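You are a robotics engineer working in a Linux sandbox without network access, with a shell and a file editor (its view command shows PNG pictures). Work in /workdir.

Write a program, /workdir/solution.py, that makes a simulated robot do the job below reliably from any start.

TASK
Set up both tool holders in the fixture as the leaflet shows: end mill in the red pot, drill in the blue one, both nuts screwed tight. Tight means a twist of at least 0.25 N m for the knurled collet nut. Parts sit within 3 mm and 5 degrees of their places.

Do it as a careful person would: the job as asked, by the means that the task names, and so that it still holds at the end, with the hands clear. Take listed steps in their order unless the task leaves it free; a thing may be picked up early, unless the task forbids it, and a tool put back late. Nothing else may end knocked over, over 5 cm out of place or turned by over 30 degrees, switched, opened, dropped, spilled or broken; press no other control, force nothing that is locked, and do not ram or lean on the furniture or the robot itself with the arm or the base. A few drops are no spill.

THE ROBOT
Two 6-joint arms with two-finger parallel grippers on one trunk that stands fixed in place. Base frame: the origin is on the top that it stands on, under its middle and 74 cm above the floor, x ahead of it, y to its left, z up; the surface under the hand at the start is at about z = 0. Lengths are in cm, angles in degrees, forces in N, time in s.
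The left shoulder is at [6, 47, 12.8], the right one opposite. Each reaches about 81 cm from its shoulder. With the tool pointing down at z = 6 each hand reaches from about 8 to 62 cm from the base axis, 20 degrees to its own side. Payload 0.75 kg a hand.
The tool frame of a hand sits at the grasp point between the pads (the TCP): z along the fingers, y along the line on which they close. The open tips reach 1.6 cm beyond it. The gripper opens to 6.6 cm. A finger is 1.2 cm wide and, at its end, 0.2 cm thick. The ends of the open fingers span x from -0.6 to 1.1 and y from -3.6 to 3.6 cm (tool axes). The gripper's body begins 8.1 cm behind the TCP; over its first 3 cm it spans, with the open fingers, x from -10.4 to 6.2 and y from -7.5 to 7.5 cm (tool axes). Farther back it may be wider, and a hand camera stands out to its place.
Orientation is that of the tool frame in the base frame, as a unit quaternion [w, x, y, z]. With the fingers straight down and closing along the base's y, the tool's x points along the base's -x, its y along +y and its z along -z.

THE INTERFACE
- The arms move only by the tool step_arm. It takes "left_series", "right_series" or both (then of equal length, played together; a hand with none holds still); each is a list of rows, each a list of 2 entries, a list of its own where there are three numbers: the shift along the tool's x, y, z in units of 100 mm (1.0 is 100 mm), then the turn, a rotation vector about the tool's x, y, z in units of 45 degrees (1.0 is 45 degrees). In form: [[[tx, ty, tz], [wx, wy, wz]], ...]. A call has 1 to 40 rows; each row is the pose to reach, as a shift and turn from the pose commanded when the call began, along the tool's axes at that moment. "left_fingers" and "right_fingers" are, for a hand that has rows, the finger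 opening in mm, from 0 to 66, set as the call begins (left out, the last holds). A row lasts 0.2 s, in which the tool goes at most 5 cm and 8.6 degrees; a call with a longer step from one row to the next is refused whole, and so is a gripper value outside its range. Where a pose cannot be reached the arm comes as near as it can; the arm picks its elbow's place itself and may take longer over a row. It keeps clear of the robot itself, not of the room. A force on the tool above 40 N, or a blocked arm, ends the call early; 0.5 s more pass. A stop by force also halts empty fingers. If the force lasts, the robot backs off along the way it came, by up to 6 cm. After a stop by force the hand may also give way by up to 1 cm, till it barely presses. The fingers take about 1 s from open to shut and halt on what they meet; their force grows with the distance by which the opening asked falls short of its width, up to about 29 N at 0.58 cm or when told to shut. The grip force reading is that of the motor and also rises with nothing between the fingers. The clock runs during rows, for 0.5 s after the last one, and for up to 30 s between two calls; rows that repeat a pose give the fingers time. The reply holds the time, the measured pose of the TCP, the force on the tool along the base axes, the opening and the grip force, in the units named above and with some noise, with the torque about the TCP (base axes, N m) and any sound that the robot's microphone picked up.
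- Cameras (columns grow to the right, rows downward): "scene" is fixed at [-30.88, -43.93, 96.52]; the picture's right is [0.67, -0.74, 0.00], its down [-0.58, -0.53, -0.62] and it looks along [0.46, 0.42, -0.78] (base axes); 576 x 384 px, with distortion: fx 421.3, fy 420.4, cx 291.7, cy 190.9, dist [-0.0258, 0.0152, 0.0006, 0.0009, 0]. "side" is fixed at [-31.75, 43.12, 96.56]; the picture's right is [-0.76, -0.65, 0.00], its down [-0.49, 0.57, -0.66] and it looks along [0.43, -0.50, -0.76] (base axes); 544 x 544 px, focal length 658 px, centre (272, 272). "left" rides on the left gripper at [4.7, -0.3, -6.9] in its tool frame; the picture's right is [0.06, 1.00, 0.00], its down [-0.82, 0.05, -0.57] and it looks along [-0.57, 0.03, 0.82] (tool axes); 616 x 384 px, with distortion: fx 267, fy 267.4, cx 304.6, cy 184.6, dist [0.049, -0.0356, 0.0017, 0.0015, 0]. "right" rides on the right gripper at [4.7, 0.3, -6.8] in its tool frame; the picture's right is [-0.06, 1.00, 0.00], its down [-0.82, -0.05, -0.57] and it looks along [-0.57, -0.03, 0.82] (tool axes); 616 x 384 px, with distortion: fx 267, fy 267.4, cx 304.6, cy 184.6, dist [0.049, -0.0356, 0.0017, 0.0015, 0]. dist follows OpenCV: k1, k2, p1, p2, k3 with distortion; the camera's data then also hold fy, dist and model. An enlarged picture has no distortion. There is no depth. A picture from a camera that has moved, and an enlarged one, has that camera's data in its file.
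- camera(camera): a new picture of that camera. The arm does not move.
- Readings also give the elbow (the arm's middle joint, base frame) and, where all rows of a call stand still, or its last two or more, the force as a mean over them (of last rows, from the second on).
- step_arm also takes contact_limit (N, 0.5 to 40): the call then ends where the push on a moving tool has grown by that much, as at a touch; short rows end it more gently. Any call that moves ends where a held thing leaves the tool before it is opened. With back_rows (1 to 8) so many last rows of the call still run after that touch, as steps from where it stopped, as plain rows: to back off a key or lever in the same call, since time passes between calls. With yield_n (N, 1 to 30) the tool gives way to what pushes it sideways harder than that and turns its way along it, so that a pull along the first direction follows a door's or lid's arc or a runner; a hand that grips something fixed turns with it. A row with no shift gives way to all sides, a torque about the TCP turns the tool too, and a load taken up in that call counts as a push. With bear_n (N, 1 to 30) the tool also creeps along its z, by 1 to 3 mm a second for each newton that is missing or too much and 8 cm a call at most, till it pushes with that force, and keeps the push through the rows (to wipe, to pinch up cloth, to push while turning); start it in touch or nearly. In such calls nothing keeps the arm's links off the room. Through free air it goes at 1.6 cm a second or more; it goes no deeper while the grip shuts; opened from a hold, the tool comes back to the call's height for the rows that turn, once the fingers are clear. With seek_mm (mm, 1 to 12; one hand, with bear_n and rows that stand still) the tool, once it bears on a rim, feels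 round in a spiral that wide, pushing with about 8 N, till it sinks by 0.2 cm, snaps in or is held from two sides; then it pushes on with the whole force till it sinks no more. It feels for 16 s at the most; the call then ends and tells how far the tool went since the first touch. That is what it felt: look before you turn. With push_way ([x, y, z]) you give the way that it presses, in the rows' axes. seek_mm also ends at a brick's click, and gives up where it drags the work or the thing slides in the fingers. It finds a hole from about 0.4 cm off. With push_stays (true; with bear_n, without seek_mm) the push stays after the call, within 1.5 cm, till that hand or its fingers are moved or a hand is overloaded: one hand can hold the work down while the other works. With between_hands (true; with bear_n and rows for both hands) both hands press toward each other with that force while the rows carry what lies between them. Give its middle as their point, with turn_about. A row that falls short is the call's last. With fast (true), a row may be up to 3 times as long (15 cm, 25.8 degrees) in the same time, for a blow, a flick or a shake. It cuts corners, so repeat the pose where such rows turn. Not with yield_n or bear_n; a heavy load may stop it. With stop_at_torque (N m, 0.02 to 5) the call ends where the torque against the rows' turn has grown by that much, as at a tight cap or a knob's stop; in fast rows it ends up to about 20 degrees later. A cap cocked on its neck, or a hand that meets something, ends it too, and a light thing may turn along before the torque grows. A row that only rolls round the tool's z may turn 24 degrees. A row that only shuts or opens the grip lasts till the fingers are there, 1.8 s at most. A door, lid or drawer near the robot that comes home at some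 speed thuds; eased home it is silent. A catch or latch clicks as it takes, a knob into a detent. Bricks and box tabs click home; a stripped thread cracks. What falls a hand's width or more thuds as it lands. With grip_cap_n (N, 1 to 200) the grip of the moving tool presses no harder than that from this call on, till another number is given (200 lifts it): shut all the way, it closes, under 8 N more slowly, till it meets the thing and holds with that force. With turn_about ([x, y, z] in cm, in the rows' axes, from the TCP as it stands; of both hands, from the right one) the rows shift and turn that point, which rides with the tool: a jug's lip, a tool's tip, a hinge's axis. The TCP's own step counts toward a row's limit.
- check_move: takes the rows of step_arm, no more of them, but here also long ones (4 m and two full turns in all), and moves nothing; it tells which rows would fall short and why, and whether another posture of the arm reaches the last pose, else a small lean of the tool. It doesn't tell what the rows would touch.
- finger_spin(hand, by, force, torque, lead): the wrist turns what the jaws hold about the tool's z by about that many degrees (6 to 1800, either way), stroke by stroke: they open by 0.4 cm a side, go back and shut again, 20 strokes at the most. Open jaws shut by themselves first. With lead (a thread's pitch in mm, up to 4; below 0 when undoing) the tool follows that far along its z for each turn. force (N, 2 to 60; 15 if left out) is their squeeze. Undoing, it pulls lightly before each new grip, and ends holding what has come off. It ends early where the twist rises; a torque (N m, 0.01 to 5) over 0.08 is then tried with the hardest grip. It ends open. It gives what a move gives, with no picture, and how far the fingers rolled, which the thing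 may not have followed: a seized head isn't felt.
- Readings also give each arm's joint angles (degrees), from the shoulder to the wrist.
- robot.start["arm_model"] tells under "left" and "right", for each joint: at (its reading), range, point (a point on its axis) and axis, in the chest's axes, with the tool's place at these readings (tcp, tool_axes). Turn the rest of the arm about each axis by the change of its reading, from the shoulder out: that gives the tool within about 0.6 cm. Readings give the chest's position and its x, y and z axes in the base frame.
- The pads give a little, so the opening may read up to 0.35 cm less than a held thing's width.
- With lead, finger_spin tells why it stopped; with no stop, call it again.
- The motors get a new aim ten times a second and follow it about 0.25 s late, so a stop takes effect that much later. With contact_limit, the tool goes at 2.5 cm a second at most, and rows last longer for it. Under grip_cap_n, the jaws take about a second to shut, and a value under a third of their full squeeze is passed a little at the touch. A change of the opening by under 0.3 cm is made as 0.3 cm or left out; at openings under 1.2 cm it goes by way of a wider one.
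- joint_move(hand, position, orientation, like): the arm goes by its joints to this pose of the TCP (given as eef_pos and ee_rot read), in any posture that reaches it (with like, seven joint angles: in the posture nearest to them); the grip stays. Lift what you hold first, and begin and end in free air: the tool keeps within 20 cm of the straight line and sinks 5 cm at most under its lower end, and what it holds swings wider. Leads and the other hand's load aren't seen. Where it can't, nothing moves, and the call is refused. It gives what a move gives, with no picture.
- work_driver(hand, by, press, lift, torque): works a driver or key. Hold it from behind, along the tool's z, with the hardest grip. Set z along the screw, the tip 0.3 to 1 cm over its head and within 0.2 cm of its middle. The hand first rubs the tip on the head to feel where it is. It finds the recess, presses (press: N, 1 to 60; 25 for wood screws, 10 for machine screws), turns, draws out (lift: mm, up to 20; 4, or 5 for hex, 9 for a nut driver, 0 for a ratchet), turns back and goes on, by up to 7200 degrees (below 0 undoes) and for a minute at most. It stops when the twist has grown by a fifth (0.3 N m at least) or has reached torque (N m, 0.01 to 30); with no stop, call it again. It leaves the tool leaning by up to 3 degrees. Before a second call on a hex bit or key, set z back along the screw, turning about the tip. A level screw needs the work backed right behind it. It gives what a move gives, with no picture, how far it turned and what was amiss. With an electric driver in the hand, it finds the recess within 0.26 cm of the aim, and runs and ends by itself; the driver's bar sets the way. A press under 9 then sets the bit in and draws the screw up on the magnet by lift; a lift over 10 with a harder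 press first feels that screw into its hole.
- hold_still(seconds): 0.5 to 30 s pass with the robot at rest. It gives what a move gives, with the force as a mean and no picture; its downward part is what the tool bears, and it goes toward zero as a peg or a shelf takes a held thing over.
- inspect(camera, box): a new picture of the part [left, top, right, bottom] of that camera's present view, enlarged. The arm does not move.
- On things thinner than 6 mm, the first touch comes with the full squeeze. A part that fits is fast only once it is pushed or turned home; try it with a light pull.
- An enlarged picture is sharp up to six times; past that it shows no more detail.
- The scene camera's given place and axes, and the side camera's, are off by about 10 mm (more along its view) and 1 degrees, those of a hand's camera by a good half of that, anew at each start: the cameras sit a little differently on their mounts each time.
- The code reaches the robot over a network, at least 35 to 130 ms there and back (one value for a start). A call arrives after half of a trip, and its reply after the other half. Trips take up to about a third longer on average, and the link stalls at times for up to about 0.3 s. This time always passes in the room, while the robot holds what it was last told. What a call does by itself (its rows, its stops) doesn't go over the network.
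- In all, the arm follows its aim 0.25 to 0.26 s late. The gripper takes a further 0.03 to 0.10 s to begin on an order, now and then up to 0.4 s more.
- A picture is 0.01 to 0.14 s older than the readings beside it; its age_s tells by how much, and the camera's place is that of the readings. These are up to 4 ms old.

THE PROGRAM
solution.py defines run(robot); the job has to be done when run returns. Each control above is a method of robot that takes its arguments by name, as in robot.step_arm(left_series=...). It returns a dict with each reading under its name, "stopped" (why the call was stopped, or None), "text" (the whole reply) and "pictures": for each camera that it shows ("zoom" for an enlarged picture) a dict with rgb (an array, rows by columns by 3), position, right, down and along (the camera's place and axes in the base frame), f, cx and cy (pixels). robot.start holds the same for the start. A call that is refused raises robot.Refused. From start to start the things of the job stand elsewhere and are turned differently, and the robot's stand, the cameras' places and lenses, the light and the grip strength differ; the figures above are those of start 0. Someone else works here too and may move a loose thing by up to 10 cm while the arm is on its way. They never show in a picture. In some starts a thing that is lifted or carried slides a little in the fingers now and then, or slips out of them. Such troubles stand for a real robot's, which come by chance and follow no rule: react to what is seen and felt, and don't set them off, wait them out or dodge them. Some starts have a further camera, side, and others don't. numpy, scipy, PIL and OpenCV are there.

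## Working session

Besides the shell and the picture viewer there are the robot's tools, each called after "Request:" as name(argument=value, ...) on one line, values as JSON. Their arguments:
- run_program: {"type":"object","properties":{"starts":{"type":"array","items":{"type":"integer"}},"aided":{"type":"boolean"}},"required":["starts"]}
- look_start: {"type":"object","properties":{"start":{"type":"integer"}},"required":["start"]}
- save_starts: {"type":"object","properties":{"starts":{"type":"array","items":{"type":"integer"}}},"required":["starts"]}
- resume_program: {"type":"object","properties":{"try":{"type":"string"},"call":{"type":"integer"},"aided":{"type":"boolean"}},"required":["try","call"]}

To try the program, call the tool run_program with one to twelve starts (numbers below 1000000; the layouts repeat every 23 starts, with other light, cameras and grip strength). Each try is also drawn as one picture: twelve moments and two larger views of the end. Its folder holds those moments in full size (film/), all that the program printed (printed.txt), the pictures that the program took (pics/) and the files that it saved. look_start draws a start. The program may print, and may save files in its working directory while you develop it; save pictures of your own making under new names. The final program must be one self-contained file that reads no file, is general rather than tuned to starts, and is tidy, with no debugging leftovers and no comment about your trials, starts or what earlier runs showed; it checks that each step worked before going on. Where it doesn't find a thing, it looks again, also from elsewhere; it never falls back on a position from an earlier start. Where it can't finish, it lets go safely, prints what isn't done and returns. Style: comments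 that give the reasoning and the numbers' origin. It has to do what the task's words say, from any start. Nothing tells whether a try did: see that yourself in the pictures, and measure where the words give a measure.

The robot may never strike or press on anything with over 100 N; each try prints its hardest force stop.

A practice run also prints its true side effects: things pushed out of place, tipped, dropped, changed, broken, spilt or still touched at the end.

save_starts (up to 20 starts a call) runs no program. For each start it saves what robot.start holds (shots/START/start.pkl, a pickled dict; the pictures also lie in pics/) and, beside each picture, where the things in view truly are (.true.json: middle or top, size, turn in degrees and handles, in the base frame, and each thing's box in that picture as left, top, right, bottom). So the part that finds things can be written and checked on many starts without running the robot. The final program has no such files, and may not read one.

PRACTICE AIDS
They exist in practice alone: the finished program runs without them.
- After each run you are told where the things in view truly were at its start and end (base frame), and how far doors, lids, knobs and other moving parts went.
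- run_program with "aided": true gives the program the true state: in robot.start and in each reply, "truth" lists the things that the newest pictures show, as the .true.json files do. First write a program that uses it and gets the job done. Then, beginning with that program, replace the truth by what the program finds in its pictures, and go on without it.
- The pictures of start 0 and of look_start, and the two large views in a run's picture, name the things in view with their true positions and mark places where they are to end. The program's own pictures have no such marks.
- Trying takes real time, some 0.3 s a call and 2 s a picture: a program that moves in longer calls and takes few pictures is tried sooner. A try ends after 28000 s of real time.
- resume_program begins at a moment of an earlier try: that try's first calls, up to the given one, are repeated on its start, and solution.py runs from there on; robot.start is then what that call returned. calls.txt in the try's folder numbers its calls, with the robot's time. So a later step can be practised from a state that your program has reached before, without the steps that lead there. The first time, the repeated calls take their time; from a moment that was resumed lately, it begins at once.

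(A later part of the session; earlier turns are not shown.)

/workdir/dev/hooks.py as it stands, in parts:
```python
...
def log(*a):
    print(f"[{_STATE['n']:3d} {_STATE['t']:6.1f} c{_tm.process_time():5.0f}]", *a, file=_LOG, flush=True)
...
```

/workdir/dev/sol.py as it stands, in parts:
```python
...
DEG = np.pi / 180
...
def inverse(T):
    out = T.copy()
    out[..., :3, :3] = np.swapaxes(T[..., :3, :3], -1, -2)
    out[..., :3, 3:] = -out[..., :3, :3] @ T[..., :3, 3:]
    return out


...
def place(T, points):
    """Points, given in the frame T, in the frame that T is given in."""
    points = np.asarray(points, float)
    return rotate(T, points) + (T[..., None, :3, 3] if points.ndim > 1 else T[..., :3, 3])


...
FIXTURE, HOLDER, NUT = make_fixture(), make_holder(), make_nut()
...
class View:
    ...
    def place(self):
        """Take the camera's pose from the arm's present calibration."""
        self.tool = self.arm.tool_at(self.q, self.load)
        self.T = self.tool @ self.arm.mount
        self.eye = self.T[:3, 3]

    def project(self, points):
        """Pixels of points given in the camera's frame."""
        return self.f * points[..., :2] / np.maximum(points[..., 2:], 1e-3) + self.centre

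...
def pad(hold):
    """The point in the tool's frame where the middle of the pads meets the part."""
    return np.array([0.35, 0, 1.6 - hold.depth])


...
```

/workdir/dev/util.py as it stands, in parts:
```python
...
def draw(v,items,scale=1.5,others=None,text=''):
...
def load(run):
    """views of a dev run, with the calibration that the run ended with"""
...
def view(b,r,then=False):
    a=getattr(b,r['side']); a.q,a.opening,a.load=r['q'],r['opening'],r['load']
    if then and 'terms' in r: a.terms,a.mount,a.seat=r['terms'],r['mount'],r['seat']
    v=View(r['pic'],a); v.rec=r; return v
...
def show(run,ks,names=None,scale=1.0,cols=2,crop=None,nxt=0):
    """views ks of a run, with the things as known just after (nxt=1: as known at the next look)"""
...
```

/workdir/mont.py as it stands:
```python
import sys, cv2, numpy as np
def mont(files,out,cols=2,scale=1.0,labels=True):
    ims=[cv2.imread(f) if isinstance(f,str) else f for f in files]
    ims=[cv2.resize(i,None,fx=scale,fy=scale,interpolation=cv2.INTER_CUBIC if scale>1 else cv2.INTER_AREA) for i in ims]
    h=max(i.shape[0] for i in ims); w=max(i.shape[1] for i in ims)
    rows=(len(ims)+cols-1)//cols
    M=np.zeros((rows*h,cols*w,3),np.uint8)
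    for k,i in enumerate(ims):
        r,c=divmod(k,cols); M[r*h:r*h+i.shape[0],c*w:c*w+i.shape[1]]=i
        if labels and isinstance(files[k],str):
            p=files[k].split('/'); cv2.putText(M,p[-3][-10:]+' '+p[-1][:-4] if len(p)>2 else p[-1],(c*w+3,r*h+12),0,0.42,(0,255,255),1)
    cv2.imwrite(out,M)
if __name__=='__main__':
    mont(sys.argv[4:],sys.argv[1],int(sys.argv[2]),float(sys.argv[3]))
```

Request:
run_program(starts=[1,3,6,9,11,14], aided=true)

```text
start 1: the program ran to its end; ended at 485 s after 235 calls; force stops 0; side effects: none; picture: runs/014_start1/film.png
truly, at the start (base frame, cm): tightening fixture middle [13.0, -4.0, 5.0], turned -90.0 degrees; tool holder middle [-0.9, 27.4, 2.1], turned 58.0 degrees; red collet middle [25.0, -30.9, 1.7], turned -116.0 degrees; end mill middle [24.1, -19.3, 4.9], turned -89.0 degrees; tool holder middle [31.0, 20.7, 2.1], turned -66.0 degrees; blue collet middle [8.4, -31.3, 1.7], turned 103.0 degrees; twist drill middle [24.3, -26.3, 4.9], turned -89.0 degrees; knurled collet nut middle [17.7, -19.5, 3.3], turned -89.0 degrees; knurled collet nut middle [17.9, -26.5, 3.3], turned -89.0 degrees; collet board middle [17.4, -23.0, 1.2], turned -89.0 degrees; taper stand middle [16.8, 14.2, 4.3], turned -94.0 degrees
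truly, at the end (base frame, cm): tightening fixture middle [13.0, -4.0, 5.0], turned -90.0 degrees; tool holder middle [38.0, 44.2, 2.1], turned -178.0 degrees; red collet middle [25.0, -30.9, 1.7], turned -116.0 degrees; end mill middle [24.1, -19.3, 4.9], turned -89.0 degrees; tool holder middle [13.0, -8.5, 8.4], turned 91.0 degrees; blue collet middle [8.4, -31.3, 1.7], turned 103.0 degrees; twist drill middle [24.3, -26.3, 4.9], turned -89.0 degrees; knurled collet nut middle [17.7, -19.5, 3.3], turned -89.0 degrees; knurled collet nut middle [17.9, -26.5, 3.3], turned -89.0 degrees; collet board middle [17.4, -23.0, 1.2], turned -89.0 degrees

start 3: the program ran to its end; ended at 461 s after 194 calls; force stops 0; side effects: none; picture: runs/014_start3/film.png
truly, at the start (base frame, cm): tightening fixture middle [13.0, -4.0, 5.0], turned -90.0 degrees; tool holder middle [8.2, 14.1, 6.4], turned 140.0 degrees; red collet middle [28.0, -32.4, 1.7], turned -37.0 degrees; end mill middle [22.9, -22.8, 4.9], turned -88.0 degrees; tool holder middle [13.5, 9.2, 2.0], turned 108.0 degrees; blue collet middle [10.2, -30.3, 2.5], turned -88.0 degrees; twist drill middle [23.2, -29.8, 4.9], turned -88.0 degrees; knurled collet nut middle [16.5, -23.1, 3.3], turned -88.0 degrees; knurled collet nut middle [16.8, -30.1, 3.3], turned -88.0 degrees; collet board middle [16.2, -26.6, 1.2], turned -88.0 degrees
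truly, at the end (base frame, cm): tightening fixture middle [13.0, -4.0, 5.0], turned -90.0 degrees; tool holder middle [13.0, -8.6, 9.3], turned -79.0 degrees; red collet middle [28.0, -32.4, 1.7], turned -37.0 degrees; end mill middle [22.9, -22.8, 4.9], turned -88.0 degrees; tool holder middle [35.1, 54.6, 2.1], turned 17.0 degrees; blue collet middle [10.2, -30.3, 2.5], turned -88.0 degrees; twist drill middle [23.2, -29.8, 4.9], turned -88.0 degrees; knurled collet nut middle [16.5, -23.1, 3.3], turned -88.0 degrees; knurled collet nut middle [16.8, -30.1, 3.3], turned -88.0 degrees; taper stand middle [13.4, 18.3, 4.3], turned -98.0 degrees; tool set leaflet middle [38.2, 3.7, 13.3], turned -87.0 degrees; collet board middle [16.2, -26.6, 1.2], turned -88.0 degrees
    ~~~~~~~~~^^^^^^^^^^^^^^^^^^^^^^^
  File "solution.py", line 1415, in find
    raise Stuck(f'the {describe(name)} is not to be seen')
<run_path>.Stuck: the holder for the red pot is not to be seen

start 6: the program ran to its end; ended at 346 s after 133 calls; force stops 0; side effects: none; picture: runs/014_start6/film.png
truly, at the start (base frame, cm): tightening fixture middle [15.5, -6.8, 5.0], turned -90.0 degrees; tool holder middle [10.1, 13.9, 3.1], turned -69.0 degrees; red collet middle [12.8, -22.6, 2.5], turned -86.0 degrees; end mill middle [25.7, -21.7, 4.9], turned -86.0 degrees; tool holder middle [29.2, 13.2, 2.3], turned 1.0 degrees; blue collet middle [13.2, -29.5, 2.5], turned -86.0 degrees; twist drill middle [26.2, -28.7, 4.9], turned -86.0 degrees; knurled collet nut middle [19.4, -22.1, 3.3], turned -86.0 degrees; knurled collet nut middle [19.8, -29.1, 3.3], turned -86.0 degrees; collet board middle [19.2, -25.6, 1.2], turned -86.0 degrees; tool set leaflet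 middle [42.7, -8.5, 13.3], turned -88.0 degrees
truly, at the end (base frame, cm): tightening fixture middle [15.5, -6.8, 5.0], turned -90.0 degrees; tool holder middle [15.5, -2.3, 8.4], turned -90.0 degrees; red collet middle [12.8, -22.6, 2.5], turned -86.0 degrees; end mill middle [25.7, -21.7, 4.9], turned -86.0 degrees; tool holder middle [15.5, -11.3, 9.3], turned 80.0 degrees; blue collet middle [13.2, -29.5, 2.5], turned -86.0 degrees; twist drill middle [26.2, -28.7, 4.9], turned -86.0 degrees; knurled collet nut middle [19.4, -22.1, 3.3], turned -86.0 degrees; knurled collet nut middle [19.8, -29.1, 3.3], turned -86.0 degrees; collet board middle [19.2, -25.6, 1.2], turned -86.0 degrees; tool set leaflet middle [42.7, -8.5, 13.3], turned -88.0 degrees

start 9: the program ran to its end; ended at 324 s after 134 calls; force stops 1, the hardest at 46 N; side effects: none; picture: runs/014_start9/film.png
truly, at the start (base frame, cm): tightening fixture middle [13.0, -4.0, 5.0], turned -90.0 degrees; tool holder middle [14.0, 12.9, 3.4], turned 156.0 degrees; red collet middle [6.5, -27.7, 1.7], turned -136.0 degrees; end mill middle [24.8, -23.7, 4.9], turned -97.0 degrees; tool holder middle [28.4, 35.6, 2.3], turned -94.0 degrees; blue collet middle [11.0, -29.0, 2.5], turned -97.0 degrees; twist drill middle [23.9, -30.6, 4.9], turned -97.0 degrees; knurled collet nut middle [18.4, -22.9, 3.3], turned -97.0 degrees; knurled collet nut middle [17.5, -29.8, 3.3], turned -97.0 degrees; collet board middle [17.6, -26.3, 1.2], turned -97.0 degrees; tool set leaflet middle [41.5, -12.6, 13.3], turned -85.0 degrees
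truly, at the end (base frame, cm): tightening fixture middle [13.0, -4.0, 5.0], turned -90.0 degrees; tool holder middle [13.0, 0.5, 8.4], turned 90.0 degrees; red collet middle [6.5, -27.7, 1.7], turned -136.0 degrees; end mill middle [24.8, -23.7, 4.9], turned -97.0 degrees; tool holder middle [13.0, -8.5, 8.4], turned -89.0 degrees; blue collet middle [11.0, -29.0, 2.5], turned -97.0 degrees; twist drill middle [23.9, -30.6, 4.9], turned -97.0 degrees; knurled collet nut middle [18.4, -22.9, 3.3], turned -97.0 degrees; knurled collet nut middle [17.5, -29.8, 3.3], turned -97.0 degrees; tool set leaflet middle [41.5, -12.6, 13.3], turned -85.0 degrees; collet board middle [17.6, -26.3, 1.2], turned -97.0 degrees; taper stand middle [21.0, 16.4, 4.3], turned -89.0 degrees

start 11: the program ran to its end; ended at 114 s after 47 calls; force stops 0; side effects: none; picture: runs/014_start11/film.png
truly, at the start (base frame, cm): tightening fixture middle [18.4, -4.1, 5.0], turned -177.0 degrees; tool holder middle [7.9, 4.5, 2.1], turned -23.0 degrees; red collet middle [12.4, -16.8, 1.7], turned 105.0 degrees; end mill middle [25.2, -22.3, 4.9], turned -94.0 degrees; tool holder middle [20.2, 16.7, 8.0], turned -78.0 degrees; blue collet middle [4.9, -25.6, 1.1], turned 169.0 degrees; twist drill middle [24.7, -29.3, 4.9], turned -94.0 degrees; knurled collet nut middle [18.8, -21.9, 3.3], turned -94.0 degrees; knurled collet nut middle [18.3, -28.8, 3.3], turned -94.0 degrees; collet board middle [18.2, -25.3, 1.2], turned -94.0 degrees; tool set leaflet middle [44.9, -11.8, 13.3], turned -93.0 degrees; taper stand middle [16.1, 15.8, 4.3], turned -78.0 degrees
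truly, at the end (base frame, cm): tightening fixture middle [18.4, -4.1, 5.0], turned -177.0 degrees; tool holder middle [45.4, 27.8, 2.2], turned 101.0 degrees; red collet middle [12.4, -16.8, 1.7], turned 105.0 degrees; end mill middle [25.2, -22.3, 4.9], turned -94.0 degrees; tool holder middle [22.8, -3.8, 9.3], turned 160.0 degrees; blue collet middle [4.9, -25.6, 1.1], turned 169.0 degrees; twist drill middle [24.7, -29.3, 4.9], turned -94.0 degrees; knurled collet nut middle [18.8, -21.9, 3.3], turned -94.0 degrees; knurled collet nut middle [18.3, -28.8, 3.3], turned -94.0 degrees; tool set leaflet middle [44.9, -11.8, 13.3], turned -93.0 degrees; taper stand middle [16.1, 15.8, 4.3], turned -78.0 degrees; collet board middle [18.2, -25.3, 1.2], turned -94.0 degrees
opped ({arm.reply["stopped"] or "out of reach"})')
<run_path>.Stuck: the left arm was stopped (stopped in row 25 (left hand): the held thing left the tool; the commanded pose is now the measured one)

start 14: the program ran to its end; ended at 406 s after 162 calls; force stops 0; side effects: none; picture: runs/014_start14/film.png
truly, at the start (base frame, cm): tightening fixture middle [13.0, -4.0, 5.0], turned -90.0 degrees; tool holder middle [10.9, 17.1, 6.5], turned 69.0 degrees; red collet middle [9.2, -25.5, 2.5], turned -82.0 degrees; end mill middle [22.0, -23.6, 4.9], turned -82.0 degrees; tool holder middle [18.9, 10.4, 2.3], turned 85.0 degrees; blue collet middle [10.2, -32.4, 2.5], turned -82.0 degrees; twist drill middle [23.0, -30.6, 4.9], turned -82.0 degrees; knurled collet nut middle [15.7, -24.5, 3.3], turned -82.0 degrees; knurled collet nut middle [16.7, -31.5, 3.3], turned -82.0 degrees; collet board middle [15.8, -28.1, 1.2], turned -82.0 degrees; tool set leaflet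 middle [45.2, -17.6, 13.3], turned -91.0 degrees; taper stand middle [20.1, 16.0, 4.3], turned -102.0 degrees
truly, at the end (base frame, cm): tightening fixture middle [13.0, -4.0, 5.0], turned -90.0 degrees; tool holder middle [13.0, -8.5, 8.4], turned -91.0 degrees; red collet middle [9.2, -25.5, 2.5], turned -82.0 degrees; end mill middle [22.0, -23.6, 4.9], turned -82.0 degrees; tool holder middle [13.0, 0.5, 8.4], turned 89.0 degrees; blue collet middle [10.2, -32.4, 2.5], turned -82.0 degrees; twist drill middle [23.0, -30.6, 4.9], turned -82.0 degrees; knurled collet nut middle [15.7, -24.5, 3.3], turned -82.0 degrees; knurled collet nut middle [16.7, -31.5, 3.3], turned -82.0 degrees; tool set leaflet middle [45.2, -17.6, 13.3], turned -91.0 degrees; collet board middle [15.8, -28.1, 1.2], turned -82.0 degrees; taper stand middle [20.1, 16.0, 4.3], turned -102.0 degrees
```

```bash
cd /workdir && cat > dev/lg.sh <<'E'
#!/bin/bash
# lg.sh RUN [pattern-to-drop]
grep -v -E "${2:-  go |\] look |\] spot }" /workdir/runs/$1/log.txt | sed -E 's/ c +[0-9]+\]/]/; s/  +/ /g; s/\[ /[/g; s/\(.red., .(\w+).\)/R\1/; s/\(.blue., .(\w+).\)/B\1/' | cut -c1-${3:-170}
E
chmod +x dev/lg.sh; dev/lg.sh 014_start9; echo; dev/lg.sh 014_start11 | head -30
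```

```text
[24 68.8] choose Bholder True left (8.2, 4.6, 0.6) open 5.8 foot [-5.93 0. 6.27] slant -50.0 side 0.0
[24 68.8] choose Bholder True left (8.2, 4.6, 0.6) open 5.8 foot [-5.93 0. 6.27] slant -50.0 side 0.0
[26 82.5] confirm True [34.78 35.29 2.2 ] tilt 89.9 (0.83, 278, 0.03)
[29 88.0] !! step_arm stopped in row 4 (left hand): the force on the tool passed its limit at 46 N (the readings are from after the stop); the commanded pose is now the m
[29 88.0] settle False miss [0.17 0.22 -0.07]
[29 88.0] STUCK the fingers did not get down to the holder for the blue pot
[30 89.0] fingers (6.6,) -> 6.37 0.0 z 3.33
[34 96.6] choose Bholder True left (8.2, 4.6, 0.6) open 5.2 foot [-7.36 0. 3.8 ] slant -70.0 side 0.0
[36 102.2] confirm True [34.75 35.27 2.19] tilt 90.0 (0.75, 292, 0.04)
[38 106.5] settle True miss [-0.04 0.07 0.01]
[39 108.0] fingers (0,) -> 4.55 31.7 z 3.01
[41 109.9] measure foot [-7.28 -0.04 3.58] slant -69.6 side 0.3 | [34.61 35.23 5.15] tilt 89.4 (0.6, 237, 0.05) w 4.55
[43 118.4] measure foot [-7.57 0.01 3.69] slant -69.8 side 0.1 | [13.44 -8.49 10.54] tilt 0.9 (0.71, 251, 0.17) w 4.51
[45 120.8] measure foot [-7.55 0.06 3.7 ] slant -69.7 side -0.2 | [13.17 -8.41 11.08] tilt 0.8 (0.68, 235, 0.05) w 4.51
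[47 124.2] settle True miss [-0.07 0. -0.09]
[48 127.0] lower 4.00 short -0.28 tcp [13.83 -8.26 15.38] F [2.5, -4.1, -1.6]
[49 129.3] lower 3.91 short -0.07 tcp [13.84 -8.32 11.4 ] F [1.4, -2.3, -1.9]
[50 130.7] fingers (5.6,) -> 5.63 0.1 z 11.29
[51 132.8] choose Rholder True None
[51 132.8] choose Rholder False left (10.3, 3.2, 0.7) open 5.2 foot [-9.79 0. 2.69] slant -80.0 side 0.0
[53 138.9] confirm True [19.18 9.18 3.27] tilt 89.5 (0.75, 331, 0.11)
[56 144.7] settle True miss [-0.03 -0.03 0.07]
[57 146.4] fingers (0,) -> 3.08 31.9 z 4.38
[59 149.0] measure foot [-8.12 -0.03 7.25] slant -54.7 side 0.5 | [18.49 9.7 7.53] tilt 64.3 (0.63, 238, 0.08) w 3.08
[61 155.6] measure foot [-4.8 0.22 11.42] slant -32.2 side -1.2 | [43.09 18.56 3.57] tilt 67.4 (0.63, 103, 0.09) w 3.08
[63 159.9] fingers (4.2,) -> 4.17 0.1 z 3.39
[68 170.6] choose Rholder True left (8.2, 4.6, 1.0) open 6.6 foot [-6.75 0. 4.7 ] slant -60.0 side 0.0
[70 173.8] confirm True [42.41 19.7 1.98] tilt 89.7 (0.81, 290, 0.11)
[72 178.2] settle True miss [-0. -0.03 -0.06]
[73 179.9] fingers (0,) -> 4.55 31.7 z 2.75
[75 181.9] measure foot [-6.76 0.07 4.58] slant -60.1 side -0.3 | [42.56 19.83 5.16] tilt 89.9 (0.59, 253, 0.06) w 4.55
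[78 196.6] measure foot [-6.28 0.07 5.23] slant -57.3 side -0.3 | [12.63 0.39 10.93] tilt 1.8 (0.69, 249, 0.07) w 4.51
[80 198.7] measure foot [-6.3 0.04 5.22] slant -57.4 side -0.1 | [13.15 0.57 10.92] tilt 0.7 (0.69, 250, 0.06) w 4.51
[81 200.7] settle True miss [0.01 0.07 0.01]
[82 203.3] lower 4.00 short -0.11 tcp [13.86 0.56 15.2 ] F [2.4, -1.9, -1.0]
[83 205.5] lower 3.98 short -0.05 tcp [13.77 0.51 11.18] F [1.2, -2.9, -0.7]
[84 206.9] fingers (5.6,) -> 5.63 0.1 z 11.14
[94 228.4] inspect Bholder [-0.08 0.09 2.75] tilt 0.5 yaw -63.0 0.67 515
[100 238.9] settle True miss [0.02 0.03 0.06]
[101 241.0] fingers (0, 15) -> 3.18 12.7 z 14.69
[105 255.6] fingers (4.2,) -> 4.23 0.0 z 13.62
[110 263.3] inspect Bholder [-0.02 -0.02 1.89] tilt 0.1 yaw 1.0 0.81 483
[114 270.1] inspect Rholder [0.01 -0.1 2.75] tilt 0.4 yaw 87.6 0.80 536
[122 286.4] settle True miss [-0.03 0.03 -0. ]
[123 288.0] fingers (0, 15) -> 3.18 13.0 z 14.61
[128 312.3] fingers (4.2,) -> 4.2 0.0 z 13.60
[133 319.9] inspect Rholder [0.01 0. 1.85] tilt 0.1 yaw -0.1 0.84 499

[18 41.0] choose Rholder True None
[18 41.0] choose Rholder True left (8.2, 4.6, 1.0) open 6.6 foot [-4.92 0. 6.88] slant -40.0 side 0.0
[20 57.6] confirm True [19.47 16.96 1.45] tilt 0.7 (0.6, 229, 0.01)
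[23 64.2] settle True miss [0.01 -0.07 -0.16]
[24 65.9] fingers (0,) -> 4.55 25.7 z 10.04
[26 68.5] measure foot [-5.91 0.1 6.54] slant -46.3 side -0.6 | [19.95 16.05 10.11] tilt 5.2 (0.38, 183, 0.03) w 4.55
[28 74.6] measure foot [-6.37 0.42 6.25] slant -48.5 side -2.5 | [21.43 -3.8 10.38] tilt 3.4 (0.39, 189, 0.05) w 4.55
[30 76.7] measure foot [-5.47 0.44 6.61] slant -43.6 side -2.1 | [22.8 -4.03 11.27] tilt 4.1 (0.44, 181, 0.06) w 4.55
[32 79.2] measure foot [-5.22 0.24 6.79] slant -42.0 side -1.3 | [22.38 -3.65 11.23] tilt 1.6 (0.6, 179, 0.04) w 4.55
[34 81.3] measure foot [-5.42 0.18 6.7 ] slant -43.3 side -0.9 | [21.85 -3.56 10.87] tilt 1.7 (0.51, 181, 0.06) w 4.55
[35 83.2] settle True miss [0.11 0.01 0.07]
[36 85.7] lower 4.00 short -0.24 tcp [21.41 -3.59 15.48] F [-1.0, -2.3, -1.1]
[37 87.9] lower 3.79 short -0.15 tcp [21.46 -3.48 11.55] F [-0.2, 2.3, -1.0]
[38 88.9] fingers (5.6,) -> 5.54 0.1 z 11.67
[39 91.1] choose Bholder True None
[39 91.1] choose Bholder False left (6.1, 3.0, 0.7) open 5.0 foot [-5.66 0. -0.16] slant -100.0 side 0.0
[41 99.1] confirm True [13.31 2.24 2. ] tilt 89.5 (0.65, 239, 0.05)
[43 103.5] settle True miss [-0.02 -0.03 -0.01]
[44 104.6] fingers (0,) -> 2.94 26.0 z 2.81
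[46 107.2] measure foot [-5.62 -0.02 -0.29] slant -100.7 side -0.3 | [13.34 2.21 9.12] tilt 90.4 (0.56, 191, 0.04) w 2.94
[47 114.2] !! step_arm stopped in row 25 (left hand): the held thing left the tool; the commanded pose is now the measured one ['heard: thud']
[47 114.2] STUCK the left arm was stopped (stopped in row 25 (left hand): the held thing left the tool; the commanded pose is now the measured one)
[47 114.2] Traceback (most recent call last):
 File "solution.py", line 1861, in run
 try: f(_Spy(robot))
 ~^^^^^^^^^^^^^
 File "solution.py", line 1916, in run
 try: b.load_holder(n); break
 ~~~~~~~~~~~~~^^^
 File "solution.py", line 1771, in load_holder
```

```bash
cd /workdir && sed -n '/\[ 26 /,/\[ 30 /p' runs/014_start9/log.txt | cut -c1-200; echo; dev/lg.sh 014_start1 | sed -n '2,28p'; echo; dev/lg.sh 014_start3 | sed -n '11,23p'; echo; dev/lg.sh 014_start6 | grep -E "inspect|fingers \(0, 15|\(4.2|STUCK|!!"
```

```text
[ 26   82.5 c   27] look 13 left tcp [21.38 33.07  7.9 ] q [-84. -10. 148.  47.  71. -99.] anch False (0.0, 0, 0.0)
[ 26   82.5 c   27] confirm True [34.78 35.29  2.2 ] tilt 89.9 (0.83, 278, 0.03)
[ 27   85.3 c   27]   go l v 7 tcp [25.92 35.19  3.16] err [-0.14 -0.12 -0.05] dq [-0.52  0.18 -0.03 -0.19  0.09 -0.07] F [-11.  -4.  12.] M 0.04
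[ 28   86.7 c   27]   go l v 4 tcp [26.01 35.14  3.13] err [-0.19 -0.23  0.02] dq [-0.64 -0.33  0.09 -0.23 -0.17  0.75] F [-23.  -8.  21.] M -0.26
[ 29   88.0 c   27] !! step_arm stopped in row 4 (left hand): the force on the tool passed its limit at 46 N (the readings are from after the stop); the commanded pose is now the measured one []
[ 29   88.0 c   27]   go l v 4 tcp [26.03 35.15  3.15] err [-0.17 -0.21  0.06] dq [-0.59 -0.36  0.   -0.35 -0.02  0.1 ] F [-4.  1.  8.] M -0.17
[ 29   88.0 c   27] settle False miss [ 0.17  0.22 -0.07]
[ 29   88.0 c   27] STUCK the fingers did not get down to the holder for the blue pot
[ 30   89.0 c   27] fingers (6.6,) -> 6.37 0.0 z 3.33

[26 73.5] choose Bholder True left (8.2, 4.6, 1.0) open 6.6 foot [-7.36 0. 3.4 ] slant -70.0 side 0.0
[28 84.1] confirm True [33.6 14.79 2.03] tilt 90.0 (0.84, 296, 0.08)
[33 92.2] settle True miss [0.07 0.05 0.02]
[34 93.8] fingers (0,) -> 4.52 29.9 z 2.61
[36 95.7] measure foot [-7.47 -0.04 3.28] slant -69.8 side 0.3 | [33.66 14.98 4.77] tilt 89.0 (0.38, 289, 0.06) w 4.52
[38 104.3] measure foot [-7.47 -0.05 3.27] slant -69.9 side 0.3 | [13.88 -8.21 10.68] tilt 1.0 (0.73, 273, 0.02) w 4.52
[40 106.5] measure foot [-7.47 -0.05 3.27] slant -69.9 side 0.3 | [13.58 -8.19 10.78] tilt 0.7 (0.72, 268, 0.02) w 4.52
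[41 108.4] settle True miss [0.02 -0.06 0.16]
[42 110.9] lower 4.00 short -0.06 tcp [13.49 -7.93 15.13] F [0.8, -1.3, -2.1]
[43 113.1] lower 3.89 short 0.29 tcp [13.6 -7.94 11.53] F [2.4, -3.9, -0.5]
[44 115.0] fingers (5.6,) -> 5.63 0.0 z 11.40
[45 117.1] choose Rholder True None
[45 117.1] choose Rholder False left (8.2, 4.6, 1.0) open 6.6 foot [-7.36 0. -2.2 ] slant -110.0 side 0.0
[47 125.9] confirm True [-4.3 22.15 2.13] tilt 90.1 (0.76, 259, 0.08)
[49 129.9] settle True miss [0.05 -0.01 0.05]
[50 131.6] fingers (0,) -> 4.55 29.8 z 2.49
[52 133.3] measure foot [-7.66 -0.12 -1.17] slant -102.3 side 0.7 | [-4.43 22.14 3.9 ] tilt 81.8 (0.36, 276, 0.07) w 4.52
[54 142.3] measure foot [-7.67 -0.11 -1.16] slant -102.2 side 0.6 | [43.47 30.81 8.93] tilt 89.2 (0.74, 269, 0.04) w 4.52
[56 147.0] fingers (5.6,) -> 5.63 0.1 z 2.72
[61 156.1] choose Rholder True None
[61 156.1] choose Rholder False left (8.2, 4.6, 1.0) open 6.6 foot [-7.85 0. 0.6 ] slant -90.0 side 0.0
[63 161.6] confirm True [43.25 30.78 1.98] tilt 90.2 (0.65, 282, 0.01)
[64 164.3] settle True miss [0.03 -0.04 -0.15]
[65 165.9] fingers (0,) -> 4.55 29.3 z 2.69
[67 167.9] measure foot [-8.15 -0.09 0.79] slant -91.9 side 0.4 | [43.49 30.74 4.77] tilt 92.0 (0.44, 284, 0.01) w 4.55
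[69 170.1] measure foot [-8.15 -0.1 0.76] slant -91.9 side 0.4 | [43.14 30.85 9.39] tilt 89.9 (0.42, 285, 0.05) w 4.55
[71 174.6] fingers (5.6,) -> 5.54 0.0 z 3.30

[40 95.8] fingers (5.6,) -> 5.63 0.0 z 12.14
[41 97.9] choose Rholder True None
[41 97.9] choose Rholder False left (6.1, 3.0, 0.7) open 5.0 foot [-5.75 0. 0.9 ] slant -90.0 side 0.0
[44 110.0] confirm True [8.49 12.48 0.46] tilt 75.8 (0.68, 246, 0.04)
[48 117.2] settle True miss [0.01 -0.02 -0.09]
[49 118.5] fingers (0,) -> 2.99 33.4 z 2.85
[51 120.3] measure foot [-5.96 -0.05 0.84] slant -90.7 side 0.2 | [8.33 12.63 3.23] tilt 77.1 (0.55, 225, 0.08) w 2.99
[54 134.5] measure foot [-5.99 -0.02 0.8 ] slant -91.5 side 0.0 | [46.23 34.42 9.18] tilt 89.9 (0.42, 219, 0.19) w 2.99
[56 138.9] fingers (4.0,) -> 3.97 0.1 z 3.12
[61 148.0] choose Rholder True None
[61 148.0] choose Rholder False left (8.2, 4.6, 1.0) open 6.6 foot [-7.85 0. 0.6 ] slant -90.0 side 0.0
[63 153.3] confirm True [46.35 34.94 2.06] tilt 90.6 (0.75, 320, 0.05)
[65 157.6] settle True miss [-0.06 -0.06 0.13]

[63 148.3] inspect Bholder [0.09 0.04 2.76] tilt 1.1 yaw -25.7 0.69 530
[68 156.7] fingers (0, 15) -> 3.19 14.2 z 14.62
[74 185.7] fingers (4.2,) -> 4.18 0.1 z 13.95
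[79 192.6] inspect Bholder [-0.02 -0.22 2.73] tilt 0.4 yaw -71.9 0.67 530
[88 207.6] fingers (0, 15) -> 3.19 13.8 z 14.80
[94 239.6] fingers (4.2,) -> 4.18 0.0 z 14.07
[99 247.0] inspect Bholder [-0.02 -0.15 2.71] tilt 0.4 yaw -20.7 0.72 518
[104 256.3] fingers (0, 15) -> 3.15 12.3 z 14.72
[109 273.5] fingers (4.2,) -> 4.26 0.1 z 13.88
[114 280.2] inspect Rholder [0.02 -0.03 2.75] tilt 0.4 yaw 89.4 0.79 533
[119 289.1] fingers (0, 15) -> 3.15 13.8 z 14.40
[127 331.7] fingers (4.2,) -> 4.26 0.0 z 13.67
[132 340.1] inspect Rholder [-0.09 -0.01 1.86] tilt 0.6 yaw 0.2 0.76 483
```

```bash
cd /workdir/dev && cat > t16.py <<'E'
from util import *
b,R=load('014_start9')
for k in range(24,31):
    n,kw,r=R['calls'][k]
    if n=='step_arm': print(k+1,r['left_eef_pos'],r['left_ft_force'],r['left_moment'],r['left_joint angles'],r['left_grip_width'])
print(R['calls'][28][2]['text'][:600])
print([ (t['name'],t.get('middle')) for t in R['views'][13]['truth']])
a=b.left; print(a.terms[:6]/DEG)
cv2.imwrite('../v/a.png',show('014_start9',[13,14],['holder'],1.0))
E
python3 t16.py; ls ../runs/014_start9/film
```

```text
25 [21.36, 32.89, 7.88] [1.0, -6.9, -1.3] [0.15, -0.01, 0.15] [84.2, -10.4, 0.0, 147.9, -47.1, 71.3, 98.8] 5.81
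27 [25.98, 35.01, 3.03] [-10.6, -3.8, 11.9] [-0.04, 0.14, 0.04] [70.0, -0.9, 0.0, 152.6, -62.0, 56.4, 106.1] 5.74
28 [26.08, 34.97, 3.02] [-23.1, -7.5, 21.1] [-0.32, 0.51, -0.26] [69.6, -1.2, 0.0, 152.7, -62.2, 55.7, 104.9] 5.71
29 [26.1, 34.98, 3.03] [-4.2, 0.7, 7.6] [-0.39, 0.31, -0.17] [69.5, -1.3, 0.0, 152.7, -62.2, 55.7, 104.8] 5.71
30 [26.08, 35.24, 3.21] [-7.2, 5.1, 16.1] [-0.4, 0.43, -0.35] [69.5, -1.5, 0.0, 152.7, -61.8, 56.5, 104.3] 6.37
31 [25.1, 21.7, 22.37] [-4.3, 7.4, -5.5] [-0.19, -0.21, -0.11] [60.7, -0.5, 0.0, 93.3, -12.5, 99.6, 124.0] 6.61
time: 88.0
left_eef_pos: [26.1, 34.98, 3.03]
left_ee_rot: [0.337, 0.112, 0.909, 0.217]
left_ft_force: [-4.2, 0.7, 7.6]
left_moment: [-0.39, 0.31, -0.17]
left_grip_width: 5.71
left_grasp_force: 0.1
left_joint angles: [69.5, -1.3, 0.0, 152.7, -62.2, 55.7, 104.8]
left_elbow: [7.78, 42.11, 42.88]
right_eef_pos: [40.53, -44.23, 31.08]
right_ee_rot: [0.005, -0.044, 0.999, 0.003]
right_ft_force: [2.4, 0.7, 3.4]
right_moment: [-0.05, 0.21, 0.0]
right_grip_width: 6.61
right_grasp_force: 0.1
right_joint angles: [4.4, -0.7, 0.0, 74.9, 0.4, 105.2, -0.6]
right_elbow: [11.6, -46.6, 42.88]
left joints allow 
[('tightening fixture', None), ('tool holder', None), ('red collet', None), ('end mill', None), ('tool holder', None), ('blue collet', None), ('twist drill', None), ('knurled collet nut', None), ('knurled collet nut', None), ('taper stand', None), ('tool set leaflet', None), ('collet board', None)]
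[0.22 0.21 0.28 0.2  0.14 2.01]
00_0s.png
01_19s.png
02_46s.png
03_69s.png
04_93s.png
05_118s.png
06_146s.png
07_177s.png
08_217s.png
09_241s.png
10_285s.png
11_324s.png
```

View /workdir/v/a.png

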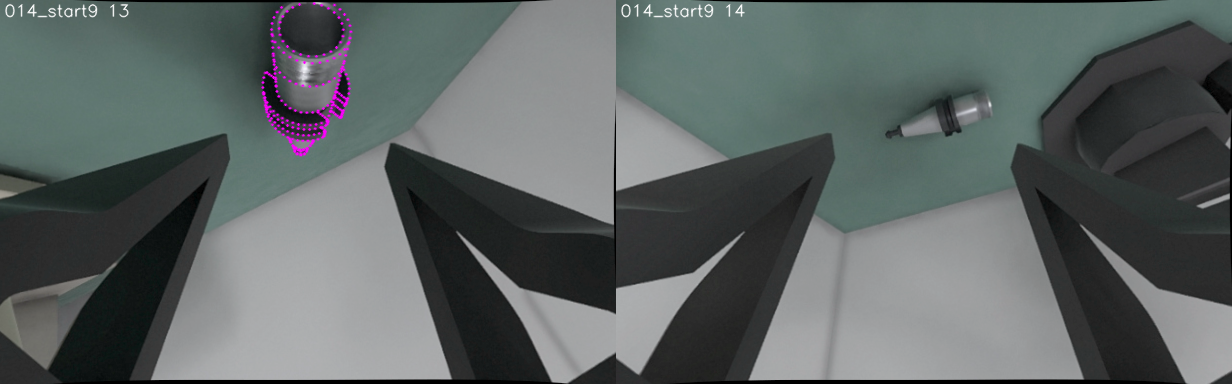

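```bash
cd /workdir/dev && grep -B6 -E "inspect" ../runs/014_start6/log.txt | grep -E "look" | cut -c1-130 | head -8; sed -n '/\[ 68 /,/\[ 74 /p' ../runs/014_start6/log.txt | cut -c1-170; cat > t16.py <<'E'
from util import *
b,R=load('014_start6')
ks=[k for k,r in enumerate(R['views']) if 'after' in r and r['side']=='right'][:3]
ims=[]
for k in ks:
  T=R['views'][k]['after'][('blue','holder')]
  print([ (t.get('turn'),t.get('turned')) for t in R['views'][k]['truth'] if 'holder' in t['name']], [t for t in R['views'][k]['truth'] if 'holder' in t['name']][0].keys())
  for j in (k-1,k):
    v=view(b,R['views'][j],True); c=v.project(place(inverse(v.T),place(T,9*Z))).astype(int)
    im=draw(v,[(HOLDER,T)],3); im=np.pad(im,((200,200),(200,200),(0,0))); ims.append(im[3*c[1]+30:3*c[1]+370,3*c[0]+30:3*c[0]+370])
cv2.imwrite('../v/a.png',np.vstack([np.hstack(ims[0::2]),np.hstack(ims[1::2])]))
E
python3 t16.py
```

```text
[ 59  141.9 c   27] look 21 right tcp [ 29.42 -23.9   21.69] q [ 41.  11.  82.   5. 115. -65.] anch True (0.84, 325, 0.05)
[ 61  144.9 c   28] look 22 right tcp [ 26.83 -16.18  23.34] q [ 43.  13.  79.  25. 109. -74.] anch True (0.85, 295, 0.08)
[ 63  148.3 c   29] look 23 right tcp [ 22.88 -22.86  25.45] q [ 34.  -8. 101.  31. 101. -31.] anch True (0.82, 295, 0.05)
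[ 77  189.8 c   30] look 25 right tcp [ 16.78 -19.76  30.46] q [ 61. -13.  90.  10. 103. -14.] anch True (0.83, 338, 0.06)
[ 79  192.6 c   30] look 26 right tcp [ 18.79 -26.3   22.9 ] q [ 34. -33. 126.  30.  80. -67.] anch True (0.92, 262, 0.08)
[ 97  244.1 c   32] look 28 right tcp [ 17.4  -19.61  28.48] q [ 60. -13.  95.  10.  98. -29.] anch True (0.81, 318, 0.05)
[ 99  247.0 c   32] look 29 right tcp [ 18.33 -25.    19.67] q [ 35. -34. 135.  35.  69. -78.] anch True (0.92, 211, 0.04)
[112  277.6 c   33] look 31 right tcp [14.01 -8.17 25.68] q [ 82.  -0.  86.  -8.  85. -14.] anch True (0.89, 179, 0.04)
[ 68  156.7 c   29] fingers (0, 15) -> 3.19 14.2 z 14.62
[ 69  158.5 c   29]   go r v 8 tcp [ 16.3  -10.88  14.58] err [ 0.04 -0.01 -0.05] dq [ 0.05  0.09 -0.03 -0.23  0.04  0.26] F [2. 3. 8.] M -0.15
[ 70  160.1 c   29]   go r v 4 tcp [ 16.37 -10.8   14.06] err [0.11 0.06 0.34] dq [-0.07 -0.37 -0.19 -0.12 -0.01 -0.13] F [ 1.  2. 12.] M -0.01
[ 73  184.7 c   29]   go r v 0.1 tcp [ 16.08 -10.85  13.96] err [-0.02  0.04  0.24] dq [ 0.13 -0.43  0.09 -0.16 -0.24  0.25] F [ 2. 11.  2.] M -0.08
[ 74  185.7 c   29] fingers (4.2,) -> 4.18 0.1 z 13.95
[(None, None), (None, None)] dict_keys(['name', 'centre', 'size', 'yaw', 'tilt', 'foot_top_z'])
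[(None, None), (None, None)] dict_keys(['name', 'centre', 'size', 'yaw', 'tilt', 'foot_top_z'])
[(None, None), (None, None)] dict_keys(['name', 'centre', 'size', 'yaw', 'tilt', 'foot_top_z'])
```

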